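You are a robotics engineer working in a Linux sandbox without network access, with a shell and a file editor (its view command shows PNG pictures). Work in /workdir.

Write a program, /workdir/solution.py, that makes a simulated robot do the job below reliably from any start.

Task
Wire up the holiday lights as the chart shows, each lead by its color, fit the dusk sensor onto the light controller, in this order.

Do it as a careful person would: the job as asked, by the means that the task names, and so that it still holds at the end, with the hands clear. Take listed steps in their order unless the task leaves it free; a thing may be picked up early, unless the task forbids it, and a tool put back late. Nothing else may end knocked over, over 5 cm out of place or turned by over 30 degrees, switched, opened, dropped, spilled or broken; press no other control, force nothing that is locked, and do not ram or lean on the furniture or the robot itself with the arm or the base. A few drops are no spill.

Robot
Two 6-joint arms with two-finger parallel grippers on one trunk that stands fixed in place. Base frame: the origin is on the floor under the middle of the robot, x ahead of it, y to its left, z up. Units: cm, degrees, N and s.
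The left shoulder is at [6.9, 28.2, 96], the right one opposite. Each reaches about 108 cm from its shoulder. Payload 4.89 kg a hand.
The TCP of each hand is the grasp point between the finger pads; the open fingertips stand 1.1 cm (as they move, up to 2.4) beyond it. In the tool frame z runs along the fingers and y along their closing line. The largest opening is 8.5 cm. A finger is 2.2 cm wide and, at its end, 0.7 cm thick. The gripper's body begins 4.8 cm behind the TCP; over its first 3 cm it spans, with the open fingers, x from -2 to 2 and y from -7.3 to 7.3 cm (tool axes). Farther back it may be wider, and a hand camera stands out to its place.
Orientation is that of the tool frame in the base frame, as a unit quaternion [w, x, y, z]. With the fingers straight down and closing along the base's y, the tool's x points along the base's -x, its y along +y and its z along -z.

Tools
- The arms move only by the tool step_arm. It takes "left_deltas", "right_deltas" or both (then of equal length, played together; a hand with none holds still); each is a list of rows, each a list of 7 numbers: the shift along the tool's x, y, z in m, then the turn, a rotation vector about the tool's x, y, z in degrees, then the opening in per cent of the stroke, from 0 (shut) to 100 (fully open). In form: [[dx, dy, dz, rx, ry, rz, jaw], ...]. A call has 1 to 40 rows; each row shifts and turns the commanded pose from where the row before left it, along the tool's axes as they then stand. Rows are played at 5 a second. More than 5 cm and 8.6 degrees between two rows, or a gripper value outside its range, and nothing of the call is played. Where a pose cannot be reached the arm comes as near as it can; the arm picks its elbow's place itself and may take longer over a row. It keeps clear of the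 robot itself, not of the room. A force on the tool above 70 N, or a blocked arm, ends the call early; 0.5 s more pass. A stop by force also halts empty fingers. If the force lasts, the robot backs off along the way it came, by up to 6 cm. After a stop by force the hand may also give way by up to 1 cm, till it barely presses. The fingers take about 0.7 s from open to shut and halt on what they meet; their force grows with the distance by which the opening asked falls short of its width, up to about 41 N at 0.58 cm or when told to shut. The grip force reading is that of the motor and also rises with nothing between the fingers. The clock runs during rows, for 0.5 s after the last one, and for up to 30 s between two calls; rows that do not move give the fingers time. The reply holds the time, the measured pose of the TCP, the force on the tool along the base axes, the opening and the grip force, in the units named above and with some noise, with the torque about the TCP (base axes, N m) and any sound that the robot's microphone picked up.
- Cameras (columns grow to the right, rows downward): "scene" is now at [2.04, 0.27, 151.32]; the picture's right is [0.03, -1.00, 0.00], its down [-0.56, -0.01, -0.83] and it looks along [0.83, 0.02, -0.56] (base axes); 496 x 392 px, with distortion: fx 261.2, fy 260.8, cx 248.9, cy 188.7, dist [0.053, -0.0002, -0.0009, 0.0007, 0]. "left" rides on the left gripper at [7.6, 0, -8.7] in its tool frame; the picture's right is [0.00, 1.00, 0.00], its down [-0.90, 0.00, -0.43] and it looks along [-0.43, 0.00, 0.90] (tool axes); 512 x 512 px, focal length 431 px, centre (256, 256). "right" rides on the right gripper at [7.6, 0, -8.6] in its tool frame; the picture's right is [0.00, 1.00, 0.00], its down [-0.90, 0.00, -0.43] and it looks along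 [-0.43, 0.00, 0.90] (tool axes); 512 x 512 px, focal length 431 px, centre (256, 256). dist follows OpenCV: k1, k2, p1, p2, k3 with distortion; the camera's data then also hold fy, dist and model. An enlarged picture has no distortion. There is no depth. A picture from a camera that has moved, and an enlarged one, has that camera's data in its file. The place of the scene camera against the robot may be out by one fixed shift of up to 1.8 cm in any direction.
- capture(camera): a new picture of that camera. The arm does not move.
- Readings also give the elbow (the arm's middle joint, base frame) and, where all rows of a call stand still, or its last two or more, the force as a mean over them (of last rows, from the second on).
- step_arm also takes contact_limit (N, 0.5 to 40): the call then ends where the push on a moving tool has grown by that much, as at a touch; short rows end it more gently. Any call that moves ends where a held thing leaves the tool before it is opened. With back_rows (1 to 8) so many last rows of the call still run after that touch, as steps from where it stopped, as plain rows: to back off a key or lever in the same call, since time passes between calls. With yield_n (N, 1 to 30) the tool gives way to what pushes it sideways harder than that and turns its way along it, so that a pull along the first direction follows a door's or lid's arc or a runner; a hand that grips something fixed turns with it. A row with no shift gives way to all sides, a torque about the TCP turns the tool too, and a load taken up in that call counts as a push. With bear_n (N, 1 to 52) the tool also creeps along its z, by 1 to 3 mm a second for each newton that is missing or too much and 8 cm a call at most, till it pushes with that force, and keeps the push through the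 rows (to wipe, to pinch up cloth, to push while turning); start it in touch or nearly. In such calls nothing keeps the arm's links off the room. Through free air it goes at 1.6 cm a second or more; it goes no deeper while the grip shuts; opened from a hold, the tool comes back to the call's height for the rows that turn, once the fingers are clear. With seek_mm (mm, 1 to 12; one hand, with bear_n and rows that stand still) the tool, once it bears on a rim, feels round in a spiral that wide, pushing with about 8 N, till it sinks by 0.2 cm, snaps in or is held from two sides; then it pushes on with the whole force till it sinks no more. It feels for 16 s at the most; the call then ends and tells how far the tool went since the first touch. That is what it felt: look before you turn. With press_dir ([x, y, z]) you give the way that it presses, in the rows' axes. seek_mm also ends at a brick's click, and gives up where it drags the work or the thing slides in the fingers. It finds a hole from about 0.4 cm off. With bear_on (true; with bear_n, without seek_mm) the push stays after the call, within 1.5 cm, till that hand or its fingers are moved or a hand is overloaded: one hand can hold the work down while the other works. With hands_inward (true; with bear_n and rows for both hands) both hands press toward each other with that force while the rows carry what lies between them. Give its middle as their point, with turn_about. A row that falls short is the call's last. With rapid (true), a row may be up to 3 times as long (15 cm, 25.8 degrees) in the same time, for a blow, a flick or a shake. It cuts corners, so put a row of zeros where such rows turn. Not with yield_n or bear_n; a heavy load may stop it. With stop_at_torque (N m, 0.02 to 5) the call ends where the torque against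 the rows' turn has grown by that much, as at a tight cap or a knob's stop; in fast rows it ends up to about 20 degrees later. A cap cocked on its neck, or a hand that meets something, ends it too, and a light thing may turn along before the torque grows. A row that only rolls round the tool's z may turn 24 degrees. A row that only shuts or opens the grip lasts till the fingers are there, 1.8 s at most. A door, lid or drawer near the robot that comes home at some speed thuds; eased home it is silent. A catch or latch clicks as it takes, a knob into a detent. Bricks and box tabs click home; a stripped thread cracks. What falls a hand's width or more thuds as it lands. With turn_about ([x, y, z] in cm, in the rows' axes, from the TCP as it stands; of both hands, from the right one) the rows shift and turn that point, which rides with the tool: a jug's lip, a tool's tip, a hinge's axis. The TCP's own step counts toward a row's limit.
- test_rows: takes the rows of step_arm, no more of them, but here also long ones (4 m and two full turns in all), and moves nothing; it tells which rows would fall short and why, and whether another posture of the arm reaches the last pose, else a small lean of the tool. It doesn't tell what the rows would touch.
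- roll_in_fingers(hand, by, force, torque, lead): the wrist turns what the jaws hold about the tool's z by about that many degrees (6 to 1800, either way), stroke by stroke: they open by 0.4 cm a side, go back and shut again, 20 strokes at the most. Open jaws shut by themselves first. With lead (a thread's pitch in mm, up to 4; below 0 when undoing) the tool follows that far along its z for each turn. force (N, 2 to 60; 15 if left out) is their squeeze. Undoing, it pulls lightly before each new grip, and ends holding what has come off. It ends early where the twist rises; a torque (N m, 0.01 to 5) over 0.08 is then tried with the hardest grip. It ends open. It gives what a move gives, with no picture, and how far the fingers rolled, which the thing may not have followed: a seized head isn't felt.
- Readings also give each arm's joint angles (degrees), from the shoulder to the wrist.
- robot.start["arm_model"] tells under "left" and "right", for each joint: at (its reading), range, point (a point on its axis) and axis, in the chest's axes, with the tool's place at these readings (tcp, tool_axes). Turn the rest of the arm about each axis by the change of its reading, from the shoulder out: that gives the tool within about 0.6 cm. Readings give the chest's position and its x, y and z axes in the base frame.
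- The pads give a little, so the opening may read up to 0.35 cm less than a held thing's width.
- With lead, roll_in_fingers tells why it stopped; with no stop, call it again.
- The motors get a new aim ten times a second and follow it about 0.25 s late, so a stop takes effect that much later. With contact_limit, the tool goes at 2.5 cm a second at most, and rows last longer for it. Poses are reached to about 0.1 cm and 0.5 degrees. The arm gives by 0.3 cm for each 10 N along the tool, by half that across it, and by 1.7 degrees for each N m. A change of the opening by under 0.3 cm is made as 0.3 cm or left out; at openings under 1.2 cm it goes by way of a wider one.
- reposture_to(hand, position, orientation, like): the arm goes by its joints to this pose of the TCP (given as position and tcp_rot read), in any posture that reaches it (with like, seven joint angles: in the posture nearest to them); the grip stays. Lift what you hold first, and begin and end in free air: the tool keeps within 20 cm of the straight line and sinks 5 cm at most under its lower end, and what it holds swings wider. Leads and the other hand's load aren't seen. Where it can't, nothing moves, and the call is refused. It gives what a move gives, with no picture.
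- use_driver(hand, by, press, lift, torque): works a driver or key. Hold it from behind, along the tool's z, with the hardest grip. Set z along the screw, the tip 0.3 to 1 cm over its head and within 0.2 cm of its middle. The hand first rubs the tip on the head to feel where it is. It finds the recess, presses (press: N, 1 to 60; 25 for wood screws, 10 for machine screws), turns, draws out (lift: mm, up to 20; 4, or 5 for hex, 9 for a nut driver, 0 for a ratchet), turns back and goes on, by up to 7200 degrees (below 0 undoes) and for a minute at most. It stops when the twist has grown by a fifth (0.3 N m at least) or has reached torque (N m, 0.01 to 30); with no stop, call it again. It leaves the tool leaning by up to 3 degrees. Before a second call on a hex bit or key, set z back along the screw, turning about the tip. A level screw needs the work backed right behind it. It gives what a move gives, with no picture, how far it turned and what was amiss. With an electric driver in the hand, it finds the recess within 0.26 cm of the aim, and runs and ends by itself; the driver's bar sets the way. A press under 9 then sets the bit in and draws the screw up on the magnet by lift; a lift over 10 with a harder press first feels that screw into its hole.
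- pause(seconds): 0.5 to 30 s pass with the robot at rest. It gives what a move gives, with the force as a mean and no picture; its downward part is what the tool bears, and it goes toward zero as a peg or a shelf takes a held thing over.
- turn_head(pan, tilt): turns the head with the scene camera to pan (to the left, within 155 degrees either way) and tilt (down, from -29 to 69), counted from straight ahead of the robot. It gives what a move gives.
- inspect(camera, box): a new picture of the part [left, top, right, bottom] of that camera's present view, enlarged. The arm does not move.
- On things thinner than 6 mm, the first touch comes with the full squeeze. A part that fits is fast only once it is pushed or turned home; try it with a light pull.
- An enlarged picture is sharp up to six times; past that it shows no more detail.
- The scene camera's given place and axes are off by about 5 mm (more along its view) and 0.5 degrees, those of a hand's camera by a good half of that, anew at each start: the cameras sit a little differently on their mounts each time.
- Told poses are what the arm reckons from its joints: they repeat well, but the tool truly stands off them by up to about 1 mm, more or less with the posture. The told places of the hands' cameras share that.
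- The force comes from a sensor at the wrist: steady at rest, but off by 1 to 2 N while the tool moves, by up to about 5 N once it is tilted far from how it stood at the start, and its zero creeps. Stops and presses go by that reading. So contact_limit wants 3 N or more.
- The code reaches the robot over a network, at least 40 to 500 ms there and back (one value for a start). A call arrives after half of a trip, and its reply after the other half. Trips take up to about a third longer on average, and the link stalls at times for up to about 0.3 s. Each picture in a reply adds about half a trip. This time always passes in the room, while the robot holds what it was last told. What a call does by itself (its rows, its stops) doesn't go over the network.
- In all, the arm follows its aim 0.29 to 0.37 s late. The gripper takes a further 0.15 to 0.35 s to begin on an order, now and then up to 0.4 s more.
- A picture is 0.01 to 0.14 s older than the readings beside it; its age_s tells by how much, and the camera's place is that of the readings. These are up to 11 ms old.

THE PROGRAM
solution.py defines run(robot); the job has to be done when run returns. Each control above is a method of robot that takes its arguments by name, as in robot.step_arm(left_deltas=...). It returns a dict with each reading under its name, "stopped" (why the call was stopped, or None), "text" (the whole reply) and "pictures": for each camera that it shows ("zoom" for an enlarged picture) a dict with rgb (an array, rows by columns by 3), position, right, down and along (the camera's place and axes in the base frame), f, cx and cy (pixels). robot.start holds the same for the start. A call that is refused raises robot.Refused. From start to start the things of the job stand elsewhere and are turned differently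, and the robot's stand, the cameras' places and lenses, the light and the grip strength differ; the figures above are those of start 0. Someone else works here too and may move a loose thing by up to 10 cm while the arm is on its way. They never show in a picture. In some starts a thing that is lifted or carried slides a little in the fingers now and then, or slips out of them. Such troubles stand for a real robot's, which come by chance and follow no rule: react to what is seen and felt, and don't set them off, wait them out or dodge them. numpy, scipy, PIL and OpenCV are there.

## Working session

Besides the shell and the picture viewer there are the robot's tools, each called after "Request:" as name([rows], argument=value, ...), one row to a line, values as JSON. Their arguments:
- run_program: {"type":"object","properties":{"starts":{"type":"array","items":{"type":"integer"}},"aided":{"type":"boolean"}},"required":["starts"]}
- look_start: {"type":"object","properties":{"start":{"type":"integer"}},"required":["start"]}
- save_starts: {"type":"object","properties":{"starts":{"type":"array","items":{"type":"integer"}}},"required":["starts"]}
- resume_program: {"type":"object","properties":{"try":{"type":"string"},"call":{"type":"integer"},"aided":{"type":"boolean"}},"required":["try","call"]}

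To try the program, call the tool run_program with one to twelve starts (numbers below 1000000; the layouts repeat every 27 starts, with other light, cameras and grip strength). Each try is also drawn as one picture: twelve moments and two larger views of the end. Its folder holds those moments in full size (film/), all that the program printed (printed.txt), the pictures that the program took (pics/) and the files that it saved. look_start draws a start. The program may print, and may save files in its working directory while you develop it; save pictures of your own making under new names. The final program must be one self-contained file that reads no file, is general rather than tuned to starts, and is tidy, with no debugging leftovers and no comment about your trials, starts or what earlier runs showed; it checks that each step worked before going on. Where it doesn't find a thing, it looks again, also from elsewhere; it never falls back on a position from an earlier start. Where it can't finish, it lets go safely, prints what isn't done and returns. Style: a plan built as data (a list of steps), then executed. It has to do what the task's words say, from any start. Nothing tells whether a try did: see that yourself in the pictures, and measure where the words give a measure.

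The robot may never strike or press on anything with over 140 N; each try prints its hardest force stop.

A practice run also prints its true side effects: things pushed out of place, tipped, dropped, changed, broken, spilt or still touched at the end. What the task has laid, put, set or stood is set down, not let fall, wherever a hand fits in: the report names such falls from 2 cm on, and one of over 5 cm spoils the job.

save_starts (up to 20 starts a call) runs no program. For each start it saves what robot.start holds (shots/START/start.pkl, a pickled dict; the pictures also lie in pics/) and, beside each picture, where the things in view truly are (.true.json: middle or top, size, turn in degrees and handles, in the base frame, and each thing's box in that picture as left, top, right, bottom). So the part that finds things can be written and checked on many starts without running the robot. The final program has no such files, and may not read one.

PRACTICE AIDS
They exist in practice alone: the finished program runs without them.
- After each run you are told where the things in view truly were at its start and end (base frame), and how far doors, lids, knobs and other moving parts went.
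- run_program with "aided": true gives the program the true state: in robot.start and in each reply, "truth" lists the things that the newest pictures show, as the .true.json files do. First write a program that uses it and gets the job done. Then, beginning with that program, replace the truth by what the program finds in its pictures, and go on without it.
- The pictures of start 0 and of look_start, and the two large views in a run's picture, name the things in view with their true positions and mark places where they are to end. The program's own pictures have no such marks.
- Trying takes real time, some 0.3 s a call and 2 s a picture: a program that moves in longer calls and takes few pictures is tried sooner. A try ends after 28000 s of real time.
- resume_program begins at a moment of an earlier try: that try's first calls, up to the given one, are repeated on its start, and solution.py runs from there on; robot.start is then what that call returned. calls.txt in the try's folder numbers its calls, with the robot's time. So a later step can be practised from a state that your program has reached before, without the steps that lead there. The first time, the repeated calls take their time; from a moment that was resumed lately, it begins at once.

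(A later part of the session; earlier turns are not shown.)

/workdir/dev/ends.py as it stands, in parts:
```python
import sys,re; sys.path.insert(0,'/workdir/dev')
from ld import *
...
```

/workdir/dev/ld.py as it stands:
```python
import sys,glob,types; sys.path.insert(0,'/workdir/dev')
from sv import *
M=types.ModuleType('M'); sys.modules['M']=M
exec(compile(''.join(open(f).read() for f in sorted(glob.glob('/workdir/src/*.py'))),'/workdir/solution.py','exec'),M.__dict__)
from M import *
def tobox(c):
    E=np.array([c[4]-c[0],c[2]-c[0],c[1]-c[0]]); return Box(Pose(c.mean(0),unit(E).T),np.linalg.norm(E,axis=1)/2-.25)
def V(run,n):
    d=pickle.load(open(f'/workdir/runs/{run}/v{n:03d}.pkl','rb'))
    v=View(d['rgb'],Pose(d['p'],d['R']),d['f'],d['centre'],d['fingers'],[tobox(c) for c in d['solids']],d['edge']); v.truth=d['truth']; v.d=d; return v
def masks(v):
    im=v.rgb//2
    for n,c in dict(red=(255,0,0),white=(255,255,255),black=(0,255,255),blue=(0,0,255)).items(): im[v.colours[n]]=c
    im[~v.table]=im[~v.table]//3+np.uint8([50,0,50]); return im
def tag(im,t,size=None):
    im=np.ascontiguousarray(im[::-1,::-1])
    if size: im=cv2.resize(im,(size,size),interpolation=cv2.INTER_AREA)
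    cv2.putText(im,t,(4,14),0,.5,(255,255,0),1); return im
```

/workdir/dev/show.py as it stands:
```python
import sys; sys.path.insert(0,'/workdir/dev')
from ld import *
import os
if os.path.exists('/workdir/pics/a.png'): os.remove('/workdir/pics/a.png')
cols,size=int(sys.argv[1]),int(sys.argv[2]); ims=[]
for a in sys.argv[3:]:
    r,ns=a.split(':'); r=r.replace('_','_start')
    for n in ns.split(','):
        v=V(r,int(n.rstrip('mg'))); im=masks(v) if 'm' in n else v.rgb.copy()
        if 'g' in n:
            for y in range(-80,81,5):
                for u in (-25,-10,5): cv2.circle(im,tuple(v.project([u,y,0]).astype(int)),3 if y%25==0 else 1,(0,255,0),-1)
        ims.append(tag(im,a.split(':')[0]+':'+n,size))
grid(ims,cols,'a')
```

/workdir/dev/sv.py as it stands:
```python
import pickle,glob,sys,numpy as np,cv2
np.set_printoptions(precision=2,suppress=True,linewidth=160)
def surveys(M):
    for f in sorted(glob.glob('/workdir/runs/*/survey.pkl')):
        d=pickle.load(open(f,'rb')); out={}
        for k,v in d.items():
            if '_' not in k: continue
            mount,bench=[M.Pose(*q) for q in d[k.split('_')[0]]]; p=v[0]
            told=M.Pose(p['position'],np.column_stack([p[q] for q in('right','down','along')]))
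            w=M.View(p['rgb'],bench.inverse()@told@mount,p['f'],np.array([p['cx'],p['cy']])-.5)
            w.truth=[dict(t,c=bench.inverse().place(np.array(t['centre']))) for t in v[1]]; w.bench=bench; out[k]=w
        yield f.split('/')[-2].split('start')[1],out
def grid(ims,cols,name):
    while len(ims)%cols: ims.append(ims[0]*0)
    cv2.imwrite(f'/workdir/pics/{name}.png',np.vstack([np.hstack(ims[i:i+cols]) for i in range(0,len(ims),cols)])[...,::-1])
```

Request:
run_program(starts=[1129,1113,1116,1117,1118,1119,1120,1121,1122,1123,1124,1125])

```text
start 1129: the program ran to its end; ended at 924 s after 396 calls; force stops 0; side effects: none; picture: runs/034_start1129/film.png
truly, at the start (base frame, cm): red lead middle [64.3, 10.0, 73.4]; red plug middle [67.4, 23.5, 73.7], turned -60.0 degrees; red plug middle [77.4, 6.2, 73.7], turned -59.0 degrees; white lead middle [65.0, 32.7, 73.7]; white plug middle [75.0, 42.3, 73.7], turned -93.0 degrees; white plug middle [73.8, 22.3, 73.7], turned -93.0 degrees; black lead middle [66.3, -8.6, 73.4]; black plug middle [77.5, -1.0, 73.8], turned -104.0 degrees; black plug middle [73.6, -20.2, 73.7], turned -101.0 degrees; light controller middle [88.0, 10.0, 77.2], turned -90.0 degrees; dusk sensor middle [86.2, -29.0, 74.4], turned 174.0 degrees
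truly, at the end (base frame, cm): red lead middle [73.8, 29.8, 74.9]; red plug middle [81.6, 43.5, 76.8], turned -90.0 degrees; red plug middle [81.6, 16.0, 76.8], turned -91.0 degrees; white lead middle [74.0, -3.7, 74.7]; white plug middle [81.6, -13.0, 76.8], turned -90.0 degrees; white plug middle [81.5, 9.9, 76.7], turned -89.0 degrees; black lead middle [73.4, 16.7, 74.6]; black plug middle [81.6, 30.5, 76.8], turned -90.0 degrees; black plug middle [81.6, 4.0, 76.8], turned -90.0 degrees; light controller middle [88.0, 10.0, 77.2], turned -90.0 degrees
Done.

start 1113: the program ran to its end; ended at 759 s after 312 calls; force stops 0; side effects: none; picture: runs/034_start1113/film.png
truly, at the start (base frame, cm): red lead middle [72.3, 5.1, 73.3]; red plug middle [83.6, 13.1, 73.7], turned -101.0 degrees; red plug middle [79.8, -6.6, 73.7], turned -101.0 degrees; white lead middle [61.4, 26.3, 72.4]; white plug middle [67.7, 38.6, 73.7], turned -74.0 degrees; white plug middle [73.2, 19.4, 73.7], turned -74.0 degrees; black lead middle [69.8, -22.3, 73.3]; black plug middle [81.9, -15.7, 73.7], turned -108.0 degrees; black plug middle [75.9, -34.7, 73.7], turned -108.0 degrees; light controller middle [93.0, 5.0, 77.2], turned -90.0 degrees
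truly, at the end (base frame, cm): red lead middle [78.8, 24.5, 75.0]; red plug middle [86.6, 38.4, 76.8], turned -90.0 degrees; red plug middle [86.6, 11.0, 76.8], turned -91.0 degrees; white lead middle [79.1, -8.9, 74.7]; white plug middle [86.6, -18.0, 76.8], turned -90.0 degrees; white plug middle [86.6, 4.9, 76.8], turned -89.0 degrees; black lead middle [79.6, 14.1, 74.9]; black plug middle [86.6, -1.0, 76.8], turned -91.0 degrees; black plug middle [86.6, 25.5, 76.8], turned -90.0 degrees; light controller middle [93.0, 5.0, 77.2], turned -90.0 degrees
Done.

start 1116: the program ran to its end; ended at 882 s after 293 calls; force stops 0; side effects: none; picture: runs/034_start1116/film.png
truly, at the start (base frame, cm): red lead middle [66.4, 9.0, 73.3]; red plug middle [78.4, 15.8, 73.7], turned -107.0 degrees; red plug middle [72.6, -3.3, 73.7], turned -107.0 degrees; white lead middle [64.3, 18.8, 73.4]; white plug middle [72.6, 29.9, 73.7], turned -83.0 degrees; white plug middle [75.1, 10.0, 73.7], turned -84.0 degrees; black lead middle [66.2, -24.3, 73.3]; black plug middle [73.0, -12.3, 73.7], turned -76.0 degrees; black plug middle [77.9, -31.7, 73.7], turned -76.0 degrees; light controller middle [88.0, 5.0, 77.2], turned -90.0 degrees
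truly, at the end (base frame, cm): red lead middle [73.9, 24.5, 75.0]; red plug middle [81.6, 38.5, 76.8], turned -89.0 degrees; red plug middle [81.6, 11.0, 76.8], turned -90.0 degrees; white lead middle [73.9, -9.0, 74.8]; white plug middle [81.6, -18.0, 76.8], turned -89.0 degrees; white plug middle [81.5, 4.9, 76.8], turned -88.0 degrees; black lead middle [74.7, 14.2, 74.9]; black plug middle [81.6, -1.0, 76.8], turned -91.0 degrees; black plug middle [81.6, 25.5, 76.8], turned -90.0 degrees; light controller middle [88.0, 5.0, 77.2], turned -90.0 degrees
Done.

start 1117: the program ran to its end; ended at 791 s after 311 calls; force stops 0; side effects: none; picture: runs/034_start1117/film.png
truly, at the start (base frame, cm): red lead middle [62.5, 3.7, 73.3]; red plug middle [66.7, 16.9, 73.7], turned -64.0 degrees; red plug middle [75.5, -1.1, 73.7], turned -64.0 degrees; white lead middle [65.3, 39.1, 73.3]; white plug middle [78.4, 43.4, 73.7], turned -118.0 degrees; white plug middle [69.0, 25.8, 73.7], turned -118.0 degrees; black lead middle [73.7, -29.4, 73.3]; black plug middle [77.8, -16.2, 73.7], turned -64.0 degrees; black plug middle [86.7, -34.2, 73.7], turned -64.0 degrees; light controller middle [88.0, 5.0, 77.2], turned -90.0 degrees; dusk sensor middle [76.4, -29.1, 74.4], turned -117.0 degrees
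truly, at the end (base frame, cm): red lead middle [73.9, 24.5, 75.0]; white lead middle [74.2, -8.9, 75.0]; white plug middle [81.5, -18.0, 76.8], turned -90.0 degrees; white plug middle [81.6, 4.9, 76.8], turned -89.0 degrees; black lead middle [74.7, 14.1, 74.8]; black plug middle [81.6, -1.0, 76.8], turned -91.0 degrees; light controller middle [88.0, 5.0, 77.2], turned -90.0 degrees
Done.

start 1118: the program ran to its end; ended at 662 s after 268 calls; force stops 0; side effects: none; picture: runs/034_start1118/film.png
truly, at the start (base frame, cm): red lead middle [65.0, 3.0, 73.3]; red plug middle [77.1, 9.7, 73.7], turned -107.0 degrees; red plug middle [71.1, -9.4, 73.7], turned -107.0 degrees; white lead middle [67.0, 32.9, 73.3]; white plug middle [78.7, 40.4, 73.7], turned -104.0 degrees; white plug middle [74.0, 20.9, 73.7], turned -104.0 degrees; black lead middle [66.7, -20.2, 73.3]; black plug middle [78.6, -11.2, 73.7], turned -103.0 degrees; black plug middle [74.2, -30.7, 73.7], turned -103.0 degrees; light controller middle [88.0, 0.0, 77.2], turned -90.0 degrees
truly, at the end (base frame, cm): red lead middle [73.8, 19.5, 75.0]; red plug middle [81.6, 33.5, 76.8], turned -90.0 degrees; red plug middle [81.6, 6.0, 76.8], turned -91.0 degrees; white lead middle [78.0, -8.0, 77.8]; white plug middle [81.5, -23.0, 76.8], turned -91.0 degrees; black lead middle [74.5, 8.7, 74.9]; black plug middle [81.6, -6.0, 76.8], turned -91.0 degrees; black plug middle [81.6, 20.5, 76.8], turned -90.0 degrees; light controller middle [88.0, 0.0, 77.2], turned -90.0 degrees
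Done.

start 1119: the program ran to its end; ended at 753 s after 320 calls; force stops 0; side effects: none; picture: runs/034_start1119/film.png
truly, at the start (base frame, cm): red lead middle [73.1, 4.2, 73.3]; red plug middle [83.5, 13.4, 73.7], turned -95.0 degrees; red plug middle [81.8, -6.5, 73.7], turned -95.0 degrees; white lead middle [66.3, 37.4, 73.3]; white plug middle [77.9, 44.9, 73.7], turned -103.0 degrees; white plug middle [73.4, 25.5, 73.7], turned -103.0 degrees; black lead middle [69.8, -19.9, 73.3]; black plug middle [79.8, -10.4, 73.7], turned -93.0 degrees; black plug middle [78.9, -30.4, 73.7], turned -93.0 degrees; light controller middle [93.0, 5.0, 77.2], turned -90.0 degrees
truly, at the end (base frame, cm): red lead middle [78.9, 24.5, 75.1]; white lead middle [81.6, -9.9, 74.6]; white plug middle [86.6, -18.1, 76.8], turned -90.0 degrees; white plug middle [86.6, 4.9, 76.8], turned -89.0 degrees; black lead middle [79.9, 14.1, 74.7]; black plug middle [86.6, -1.0, 76.8], turned -91.0 degrees; light controller middle [93.0, 5.0, 77.2], turned -90.0 degrees
Done.

start 1120: the program ran to its end; ended at 835 s after 320 calls; force stops 0; side effects: none; picture: runs/034_start1120/film.png
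truly, at the start (base frame, cm): red lead middle [66.5, 8.8, 73.3]; red plug middle [73.1, 21.0, 73.7], turned -75.0 degrees; white lead middle [58.0, 17.0, 72.9]; white plug middle [67.8, 26.7, 73.7], turned -92.0 degrees; black lead middle [73.8, -29.3, 73.3]; black plug middle [77.4, -15.9, 73.7], turned -61.0 degrees; black plug middle [87.0, -33.5, 73.7], turned -61.0 degrees; light controller middle [88.0, 0.0, 77.2], turned -90.0 degrees
truly, at the end (base frame, cm): red lead middle [73.9, 19.5, 75.1]; white lead middle [74.0, -14.0, 74.7]; white plug middle [81.5, -23.0, 76.7], turned -90.0 degrees; white plug middle [81.6, -0.1, 76.8], turned -89.0 degrees; black lead middle [74.6, 9.1, 74.8]; light controller middle [88.0, 0.0, 77.2], turned -90.0 degrees
Done.

start 1121: the program ran to its end; ended at 683 s after 265 calls; force stops 0; side effects: none; picture: runs/034_start1121/film.png
truly, at the start (base frame, cm): red lead middle [63.9, -7.7, 73.3]; red plug middle [77.2, -3.9, 73.7], turned -120.0 degrees; red plug middle [67.1, -21.1, 73.7], turned -120.0 degrees; white lead middle [60.8, 18.4, 73.2]; white plug middle [71.6, 27.1, 73.7], turned -97.0 degrees; white plug middle [69.0, 7.3, 73.7], turned -97.0 degrees; black lead middle [62.3, -38.5, 73.3]; black plug middle [70.6, -27.4, 73.7], turned -83.0 degrees; black plug middle [72.9, -47.3, 73.7], turned -83.0 degrees; light controller middle [88.0, -10.0, 77.2], turned -90.0 degrees; dusk sensor middle [94.4, -52.6, 74.4], turned -63.0 degrees
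truly, at the end (base frame, cm): red lead middle [74.0, 9.5, 75.0]; red plug middle [81.6, 23.5, 76.8], turned -90.0 degrees; red plug middle [81.6, -4.0, 76.8], turned -91.0 degrees; white lead middle [76.3, -18.8, 75.8]; white plug middle [81.5, -33.0, 76.8], turned -91.0 degrees; white plug middle [81.6, -10.1, 76.8], turned -89.0 degrees; black lead middle [75.1, -0.7, 75.0]; black plug middle [81.6, -16.0, 76.8], turned -91.0 degrees; black plug middle [81.6, 10.5, 76.7], turned -90.0 degrees; light controller middle [88.0, -10.0, 77.2], turned -90.0 degrees
Done.

start 1122: the program ran to its end; ended at 685 s after 271 calls; force stops 0; side effects: none; picture: runs/034_start1122/film.png
truly, at the start (base frame, cm): red lead middle [68.0, -0.7, 73.3]; red plug middle [78.6, 8.3, 73.7], turned -96.0 degrees; red plug middle [76.5, -11.6, 73.7], turned -96.0 degrees; white lead middle [60.1, 28.0, 73.2]; white plug middle [73.4, 32.0, 73.7], turned -120.0 degrees; white plug middle [63.5, 14.6, 73.7], turned -120.0 degrees; black lead middle [66.0, -37.1, 73.3]; black plug middle [69.5, -23.7, 73.7], turned -61.0 degrees; black plug middle [79.3, -41.2, 73.7], turned -61.0 degrees; light controller middle [88.0, -5.0, 77.2], turned -90.0 degrees
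truly, at the end (base frame, cm): red lead middle [73.9, 14.5, 75.1]; red plug middle [81.6, 28.5, 76.8], turned -90.0 degrees; red plug middle [81.6, 1.0, 76.8], turned -91.0 degrees; white lead middle [73.6, -18.7, 74.9]; white plug middle [81.6, -28.0, 76.8], turned -90.0 degrees; white plug middle [81.5, -5.1, 76.8], turned -89.0 degrees; black lead middle [74.7, 4.1, 74.9]; black plug middle [81.6, -11.0, 76.8], turned -91.0 degrees; black plug middle [81.6, 15.5, 76.8], turned -90.0 degrees; light controller middle [88.0, -5.0, 77.2], turned -90.0 degrees
Done.

start 1123: the program ran to its end; ended at 729 s after 299 calls; force stops 0; side effects: none; picture: runs/034_start1123/film.png
truly, at the start (base frame, cm): red lead middle [62.6, -3.8, 73.3]; red plug middle [71.4, 6.9, 73.7], turned -86.0 degrees; red plug middle [72.9, -13.0, 73.7], turned -86.0 degrees; white lead middle [63.7, 26.8, 73.3]; white plug middle [72.8, 37.2, 73.7], turned -88.0 degrees; white plug middle [73.7, 17.3, 73.7], turned -87.0 degrees; black lead middle [64.7, -21.9, 73.3]; black plug middle [79.0, -17.5, 73.7], turned -123.0 degrees; black plug middle [68.0, -34.2, 73.7], turned -123.0 degrees; light controller middle [88.0, 0.0, 77.2], turned -90.0 degrees; dusk sensor middle [75.6, -24.4, 74.4], turned -155.0 degrees
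truly, at the end (base frame, cm): red lead middle [73.7, 19.5, 75.1]; white lead middle [74.4, -14.1, 74.9]; white plug middle [81.6, -23.0, 76.8], turned -90.0 degrees; black lead middle [74.4, 8.8, 75.0]; black plug middle [81.6, -6.0, 76.8], turned -91.0 degrees; light controller middle [88.0, 0.0, 77.2], turned -90.0 degrees
Done.

start 1124: the program ran to its end; ended at 726 s after 302 calls; force stops 0; side effects: none; picture: runs/034_start1124/film.png
truly, at the start (base frame, cm): red lead middle [73.8, 4.8, 73.3]; red plug middle [84.0, 14.1, 73.7], turned -94.0 degrees; red plug middle [82.7, -5.8, 73.7], turned -94.0 degrees; white lead middle [68.0, 34.1, 73.3]; white plug middle [80.3, 40.5, 73.7], turned -109.0 degrees; white plug middle [73.9, 21.6, 73.7], turned -109.0 degrees; black lead middle [75.4, -31.2, 73.3]; black plug middle [79.6, -18.0, 73.7], turned -64.0 degrees; black plug middle [88.3, -36.0, 73.7], turned -64.0 degrees; light controller middle [93.0, 5.0, 77.2], turned -90.0 degrees
truly, at the end (base frame, cm): red lead middle [78.9, 24.5, 75.0]; white lead middle [78.7, -8.7, 74.7]; white plug middle [86.5, -18.1, 76.8], turned -90.0 degrees; white plug middle [86.6, 4.9, 76.8], turned -89.0 degrees; black lead middle [79.6, 14.1, 74.9]; black plug middle [86.6, -1.0, 76.8], turned -91.0 degrees; light controller middle [93.0, 5.0, 77.2], turned -90.0 degrees
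Done.

start 1125: the program ran to its end; ended at 610 s after 274 calls; force stops 0; side effects: none; picture: runs/034_start1125/film.png
truly, at the start (base frame, cm): red lead middle [67.7, -21.1, 73.3]; red plug middle [77.6, -11.4, 73.7], turned -92.0 degrees; red plug middle [76.9, -31.4, 73.7], turned -92.0 degrees; white lead middle [68.8, 11.6, 73.3]; white plug middle [78.0, 22.0, 73.7], turned -88.0 degrees; white plug middle [78.8, 2.0, 73.7], turned -88.0 degrees; black lead middle [72.2, -47.3, 73.3]; black plug middle [80.0, -35.8, 73.7], turned -81.0 degrees; black plug middle [83.3, -55.6, 73.7], turned -80.0 degrees; light controller middle [88.0, -20.0, 77.2], turned -90.0 degrees
truly, at the end (base frame, cm): red lead middle [73.9, -0.5, 75.0]; red plug middle [81.6, 13.5, 76.8], turned -89.0 degrees; red plug middle [81.5, -14.0, 76.8], turned -91.0 degrees; white lead middle [74.1, -33.8, 74.9]; white plug middle [81.6, -43.0, 76.8], turned -90.0 degrees; white plug middle [81.6, -20.0, 76.8], turned -89.0 degrees; black lead middle [74.6, -10.7, 74.8]; black plug middle [81.6, -26.0, 76.8], turned -91.0 degrees; black plug middle [81.5, 0.5, 76.8], turned -90.0 degrees; light controller middle [88.0, -20.0, 77.2], turned -90.0 degrees
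Done.
```

```bash
cd /workdir; cp -r src /tmp/src_034; python dev/sum.py 034; cat dev/ends.py; cat > dev/finals.py <<'E'
import sys; sys.path.insert(0,'/workdir/dev')
from ld import *
ims=[]
for a in sys.argv[2:]:
  for d in sorted(glob.glob(f'/workdir/runs/{a}*')):
    f=sorted(glob.glob(d+'/pics/*.png'),key=lambda s:int(s.split('/')[-1].split('_')[0]))[-1]
    im=cv2.imread(f)[...,::-1]; ims.append(tag(im,d.split('/')[-1].replace('start',''),320))
grid(ims,int(sys.argv[1]),'a')
E
python dev/finals.py 4 034
```

```text
034_start1113 ^ok1 ^ok1 ^^ok1 ^ok1 ^^ok1 ^ok1 ^^ok1
034_start1116 ^^ok1 ^ok1 ^^ok1 ^ok1 ^^ok1 ^ok1 ^ok1
034_start1117 ^^ok1 ^ok1 ^^ok1 ^ok1 ^^ok1 ^ok1 ^ok1
034_start1118 ^ok1 ^ok1 ^^ok1 ^ok1 ^^ok1 ^ok1 ^ok1
034_start1119 ^ok1 ^ok1 ^^ok1 ^ok1 ^TUG ^^ok1 ^ok1 ^ok1
034_start1120 ^^ok1 ^ok1 ^^ok1 ^ok1 ^^ok1 ^ok1 ^^NO1 pressTrue
034_start1121 ^ok1 ^ok1 ^^ok1 ^ok1 ^^ok1 ^ok1 ^ok1
034_start1122 ^ok1 ^ok1 ^^ok1 ^ok1 ^^ok1 ^ok1 ^ok1
034_start1123 ^^ok1 ^ok1 ^^ok1 ^ok1 ^^ok1 ^ok1 ^ok1
034_start1124 ^ok1 ^ok1 ^^ok1 ^ok1 ^^ok1 ^ok1 ^
  !569 v54 fit dusk sensor: the blue sensor slipped out of the fingers; ^^ok1
034_start1125 ^ok1 ^ok1 ^^ok1 ^ok1 ^^ok1 ^ok1 ^ok1
034_start1129 ^^ok1 ^ok1 ^
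  !318 v36 uncover red for output 1: unwind; ^^TUG ^TUG ^^
  !546 v53 red output 1: the left arm was stopped on its way; ^ok1 ^ok1 ^ok1 ^ok1 ^ok1
import sys,re; sys.path.insert(0,'/workdir/dev')
from ld import *
ims=[]
for pre in sys.argv[2:]:
    for d in sorted(glob.glob(f'/workdir/runs/{pre}_*')):
        L=open(d+'/log.txt').read().split('STEP check the wiring')
        if len(L)<2: continue
        n=int(re.findall(r'look (\d+)',L[1])[3]); v=V(d.split('/')[-1],n)
        ims.append(cv2.resize(tag(v.rgb[slice(*((100,400) if "look 0 look 0" in L[1] else (20,320)))],d[-13:].replace('start','')),(1536//max(4,int(sys.argv[1])),900//max(4,int(sys.argv[1]))),interpolation=cv2.INTER_AREA))
grid(ims,int(sys.argv[1]),'a')
```

View /workdir/pics/a.png

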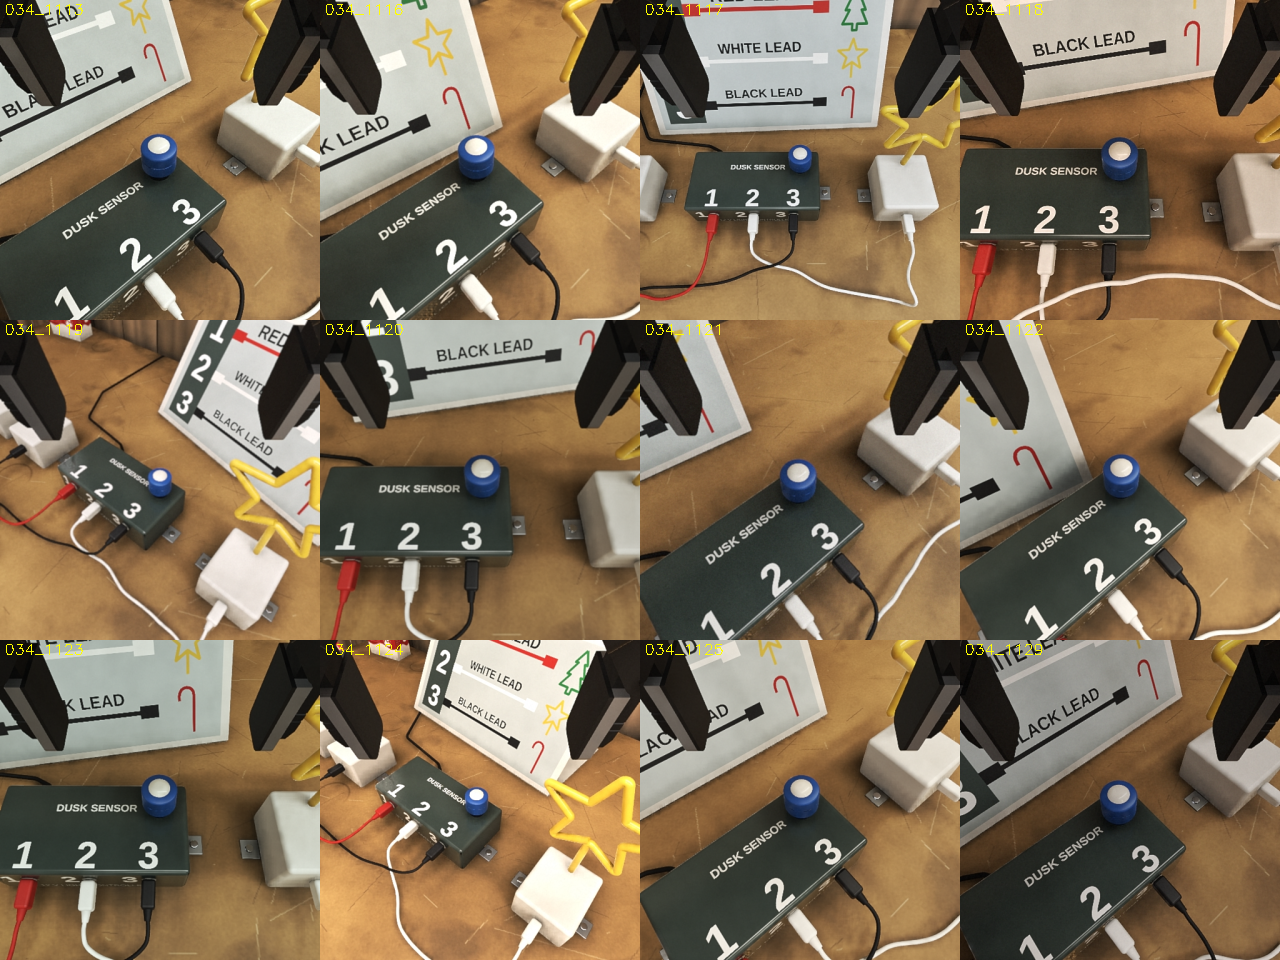

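```bash
cd /workdir; for r in 034_start1118 033_start1132 033_start1107 034_start1119; do echo $r; grep "STEP\|  look" runs/$r/log.txt | sed 's/\[[0-9]*\] *//; s/ left//; s/ right//; s/look //; s/STEP/\n/; s/cpu[0-9]*//; s/ the / /;s/ lead//' | tail -n 60 | tr '\n' ' ' | cut -c1-700; echo; done
```

```text
034_start1118
24   uncover white plug for star  25   plug white into star  26 27   draw red free  28 29 30   uncover red plug for output 1  31   plug red into output 1  32 33   uncover red plug for tree  34   plug red into tree  35 36   draw black free  37 38 39   uncover black plug for output 3  40   plug black into output 3  41 42   uncover black plug for cane  43   plug black into cane  44 45   check wiring  46 47 48 49 50 51   fit dusk sensor  52 53 54 55 

033_start1132
 read chart  18   put sensor out of the way  19 20   draw white free  21 22 23   plug white into output 2  24 25   plug white into star  26 27   draw red free  28 29 30   plug red into output 1  31 32   plug red into tree  33 34   draw black free  35 36 37 38   plug black into output 3  39 40   plug black into cane  41 42   check wiring  43 44 45 46 47 48   fit dusk sensor  49 50 51 52 

033_start1107
18   put sensor out of the way  19 20 21 22 23 24   draw white free  25   plug white into output 2  26 27   plug white into star  28 29   draw red free  30 31 32   plug red into output 1  33 34   plug red into tree  35 36   draw black free  37 38 39   plug black into output 3  40 41   plug black into cane  42 43   check wiring  44 45 46 47 48 49   fit dusk sensor  50 51 52 53 

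034_start1119
  uncover red plug for output 1  31   plug red into output 1  32 33   uncover red plug for tree  34   plug red into tree  35 36   draw black free  37 38 39   uncover black plug for output 3  40 41 42 43 44 45 46 47 48 49 50 51 52   plug black into output 3  53 54 55   uncover black plug for cane  56   plug black into cane  57 58   check wiring  59 60 61 62 63 64   fit dusk sensor  65 66 67 68 
```

```bash
cd /workdir; python dev/show.py 4 380 034_1118:28,50 033_1132:28,47 034_1119:40,41,43,45,47,49,51,53
```

```text
(no output)
```

View /workdir/pics/a.png

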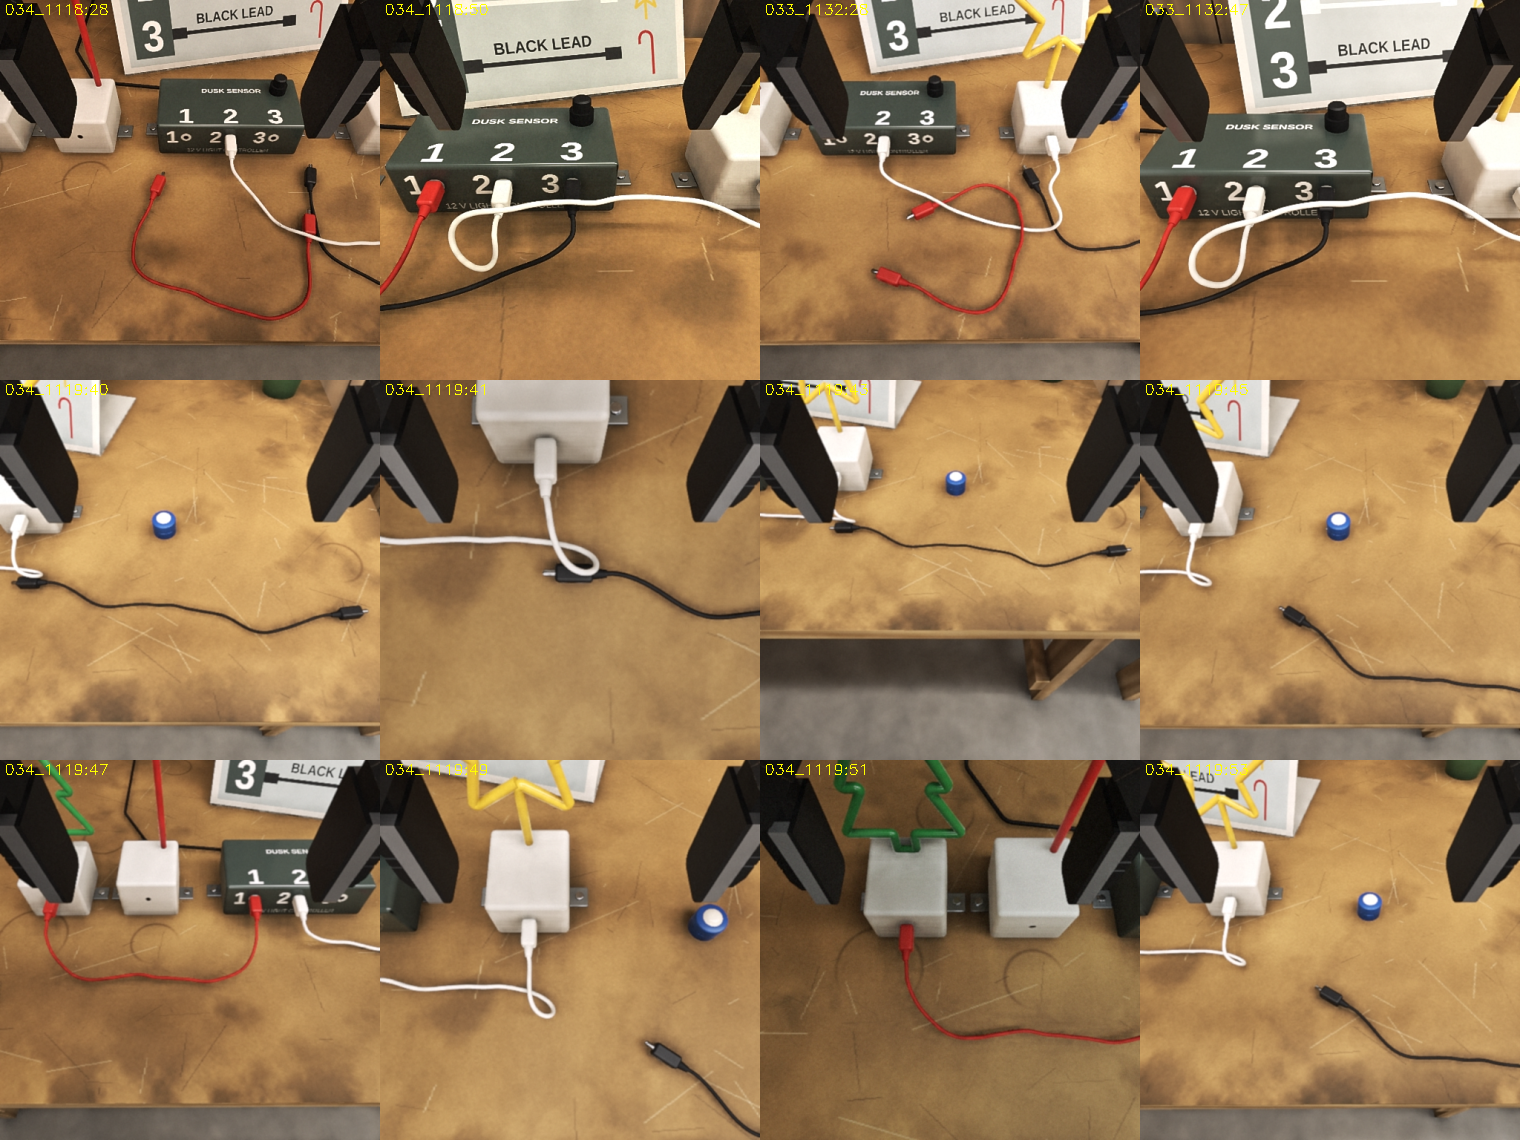

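```bash
cd /workdir; python dev/show.py 4 380 034_1118:34,37,40,43 033_1132:21,24,26,33; awk -F'[][]' '/STEP plug the black lead into output/{f=1} /push_home/{if(f)exit} f' runs/034_start1118/log.txt | tail -n 12 | cut -c1-120
```

```text
[433]     . r 12 [ -8.85 -28.05   2.63] hd57 tilt15 F [-1.1  0.3  0.1] w 2.88  
[435]     . r 4 [ -8.85 -28.05   2.62] hd57 tilt15 F [-0.8  0.3  0. ] w 1.4  
[438]     . r 3 [ -9.5  -29.01   7.09] hd57 tilt15 F [ 0.2  0.6 -0.5] w 1.4  
[438]  took right hold [-0.35  0.    2.09] goal [-1.4 -6.   3.8] 0
[440]     . r 2 [-10.94 -29.03   7.06] hd57 tilt15 F [-0.   1.2  0.5] w 1.4  
[450]     . r 13 [-10.98  -5.98   7.06] hd0 tilt15 F [ 0.4  0.1 -0.2] w 1.4  
[453]     . r 4 [-5.3  -6.02  5.72] hd0 tilt15 F [-0.8  0.7 -0.1] w 1.4  
[453]  push [-4.4 -6.   3.8]
[455]     . r 6 [-4.12 -6.01  5.77] hd0 tilt15 F [-0.4  0.8  0.1] w 1.4  
[460]     . r 26 [-2.22 -6.01  5.77] hd-0 tilt14 F [-2.6  0.6 -0.4] w 1.4 snap STOP stopped in row 24 (right hand): the 
[463]     . r 2 [-2.22 -6.    5.77] hd-0 tilt15 F [-0.9  0.8 -0.3] w 1.4  
[464]     . r 2 [-2.23 -6.    5.76] hd-0 tilt15 F [ 2.8  1.2 -0.4] w 1.4  
```

View /workdir/pics/a.png

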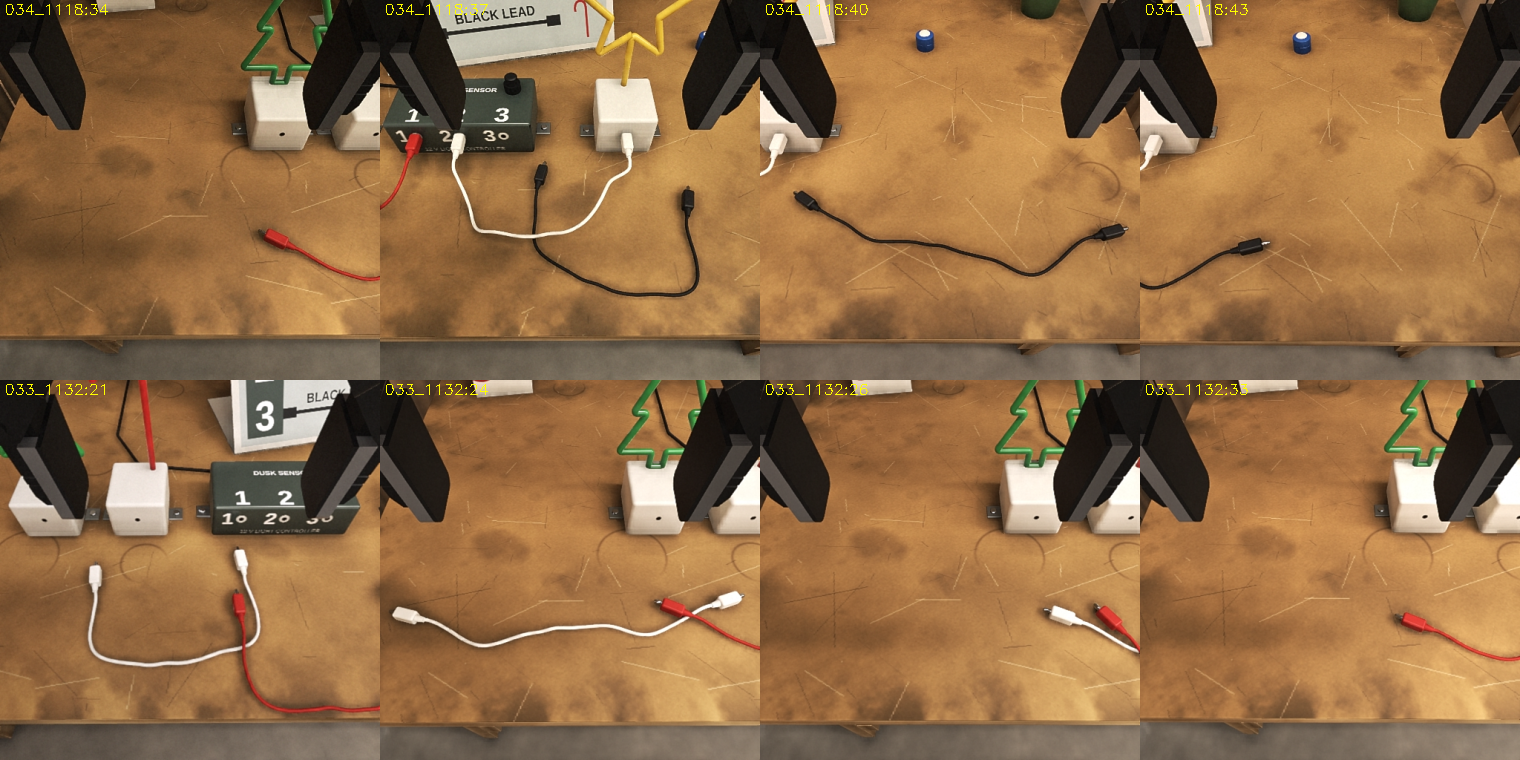

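```bash
cd /workdir; awk -F'[][]' '$2>=545 && $2<=600' runs/034_start1124/log.txt | grep -v PRINT | cut -c1-150 | head -n 24; python dev/show.py 4 380 034_1129:33,40,41,45,46,50,54,60
```

```text
[545]     . r 7 [  6.07 -46.85   9.06] hd0 tilt25 F [ 0.7 -0.6 -0.6] w 4.61  
[545]   look 54 right
[545]    found blue sensor [  9.48 -46.82   1.4 ] hd0 up1 mis0.03
[548]     . r 3 [  7.97 -46.81   4.86] hd-0 tilt25 F [ 0.6 -0.  -0.6] w 4.61  
[551]     . r 13 [  8.99 -46.75   2.79] hd0 tilt25 F [ 0.5  0.2 -0.3] w 4.61  
[553]     . r 4 [  8.99 -46.75   2.81] hd0 tilt25 F [ 0.7 -0.   0.1] w 3.37  
[556]     . r 3 [  6.88 -46.79   7.16] hd0 tilt25 F [ 1.1 -0.4 -1.7] w 3.37  
[556]  took right hold [ 0.15 -0.    1.48] goal [ 7.  -7.   8.6] 0
[567]     . r 34 [  2.48 -30.16  18.81] hd0 tilt25 F [ 0.8 -0.3 -0.6] w 0.0 thud STOP stopped in row 15 (right hand): the held thing left the tool; th
[569] SETBACK the blue sensor slipped out of the fingers
[569]  let_go
[571]     . r 4 [  2.49 -30.16  18.81] hd0 tilt25 F [ 1.  -0.4 -0.6] w 2.88  
[571] STEP fit the dusk sensor cpu19
[573]     . r 6 [ -1.55 -46.88  29.14] hd0 tilt8 F [ 0.4 -0.5  0.2] w 2.88  
[575]     . r 4 [ -1.6  -46.84  29.17] hd0 tilt8 F [ 0.2 -0.4 -0.1] w 8.51  
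[575]   look 55 right
[577]     . r 6 [-21.5  -46.69  29.18] hd-0 tilt8 F [0.4 0.2 0. ] w 8.51  
[577]   look 56 right
[577]    found blue sensor [-11.29 -68.48   1.7 ] hd108 up0 mis0.08
[580]     . r 8 [-11.61 -68.5   16.8 ] hd0 tilt12 F [-0.6 -0.3  0.6] w 8.51  
[580]   look 57 right
[580]    found blue sensor [-11.44 -68.34   1.7 ] hd110 up0 mis0.04
[582]     . r 9 [-18.63 -43.95  29.17] hd0 tilt8 F [ 0.2 -0.1  0. ] w 8.51  
[582]   look 58 right
```

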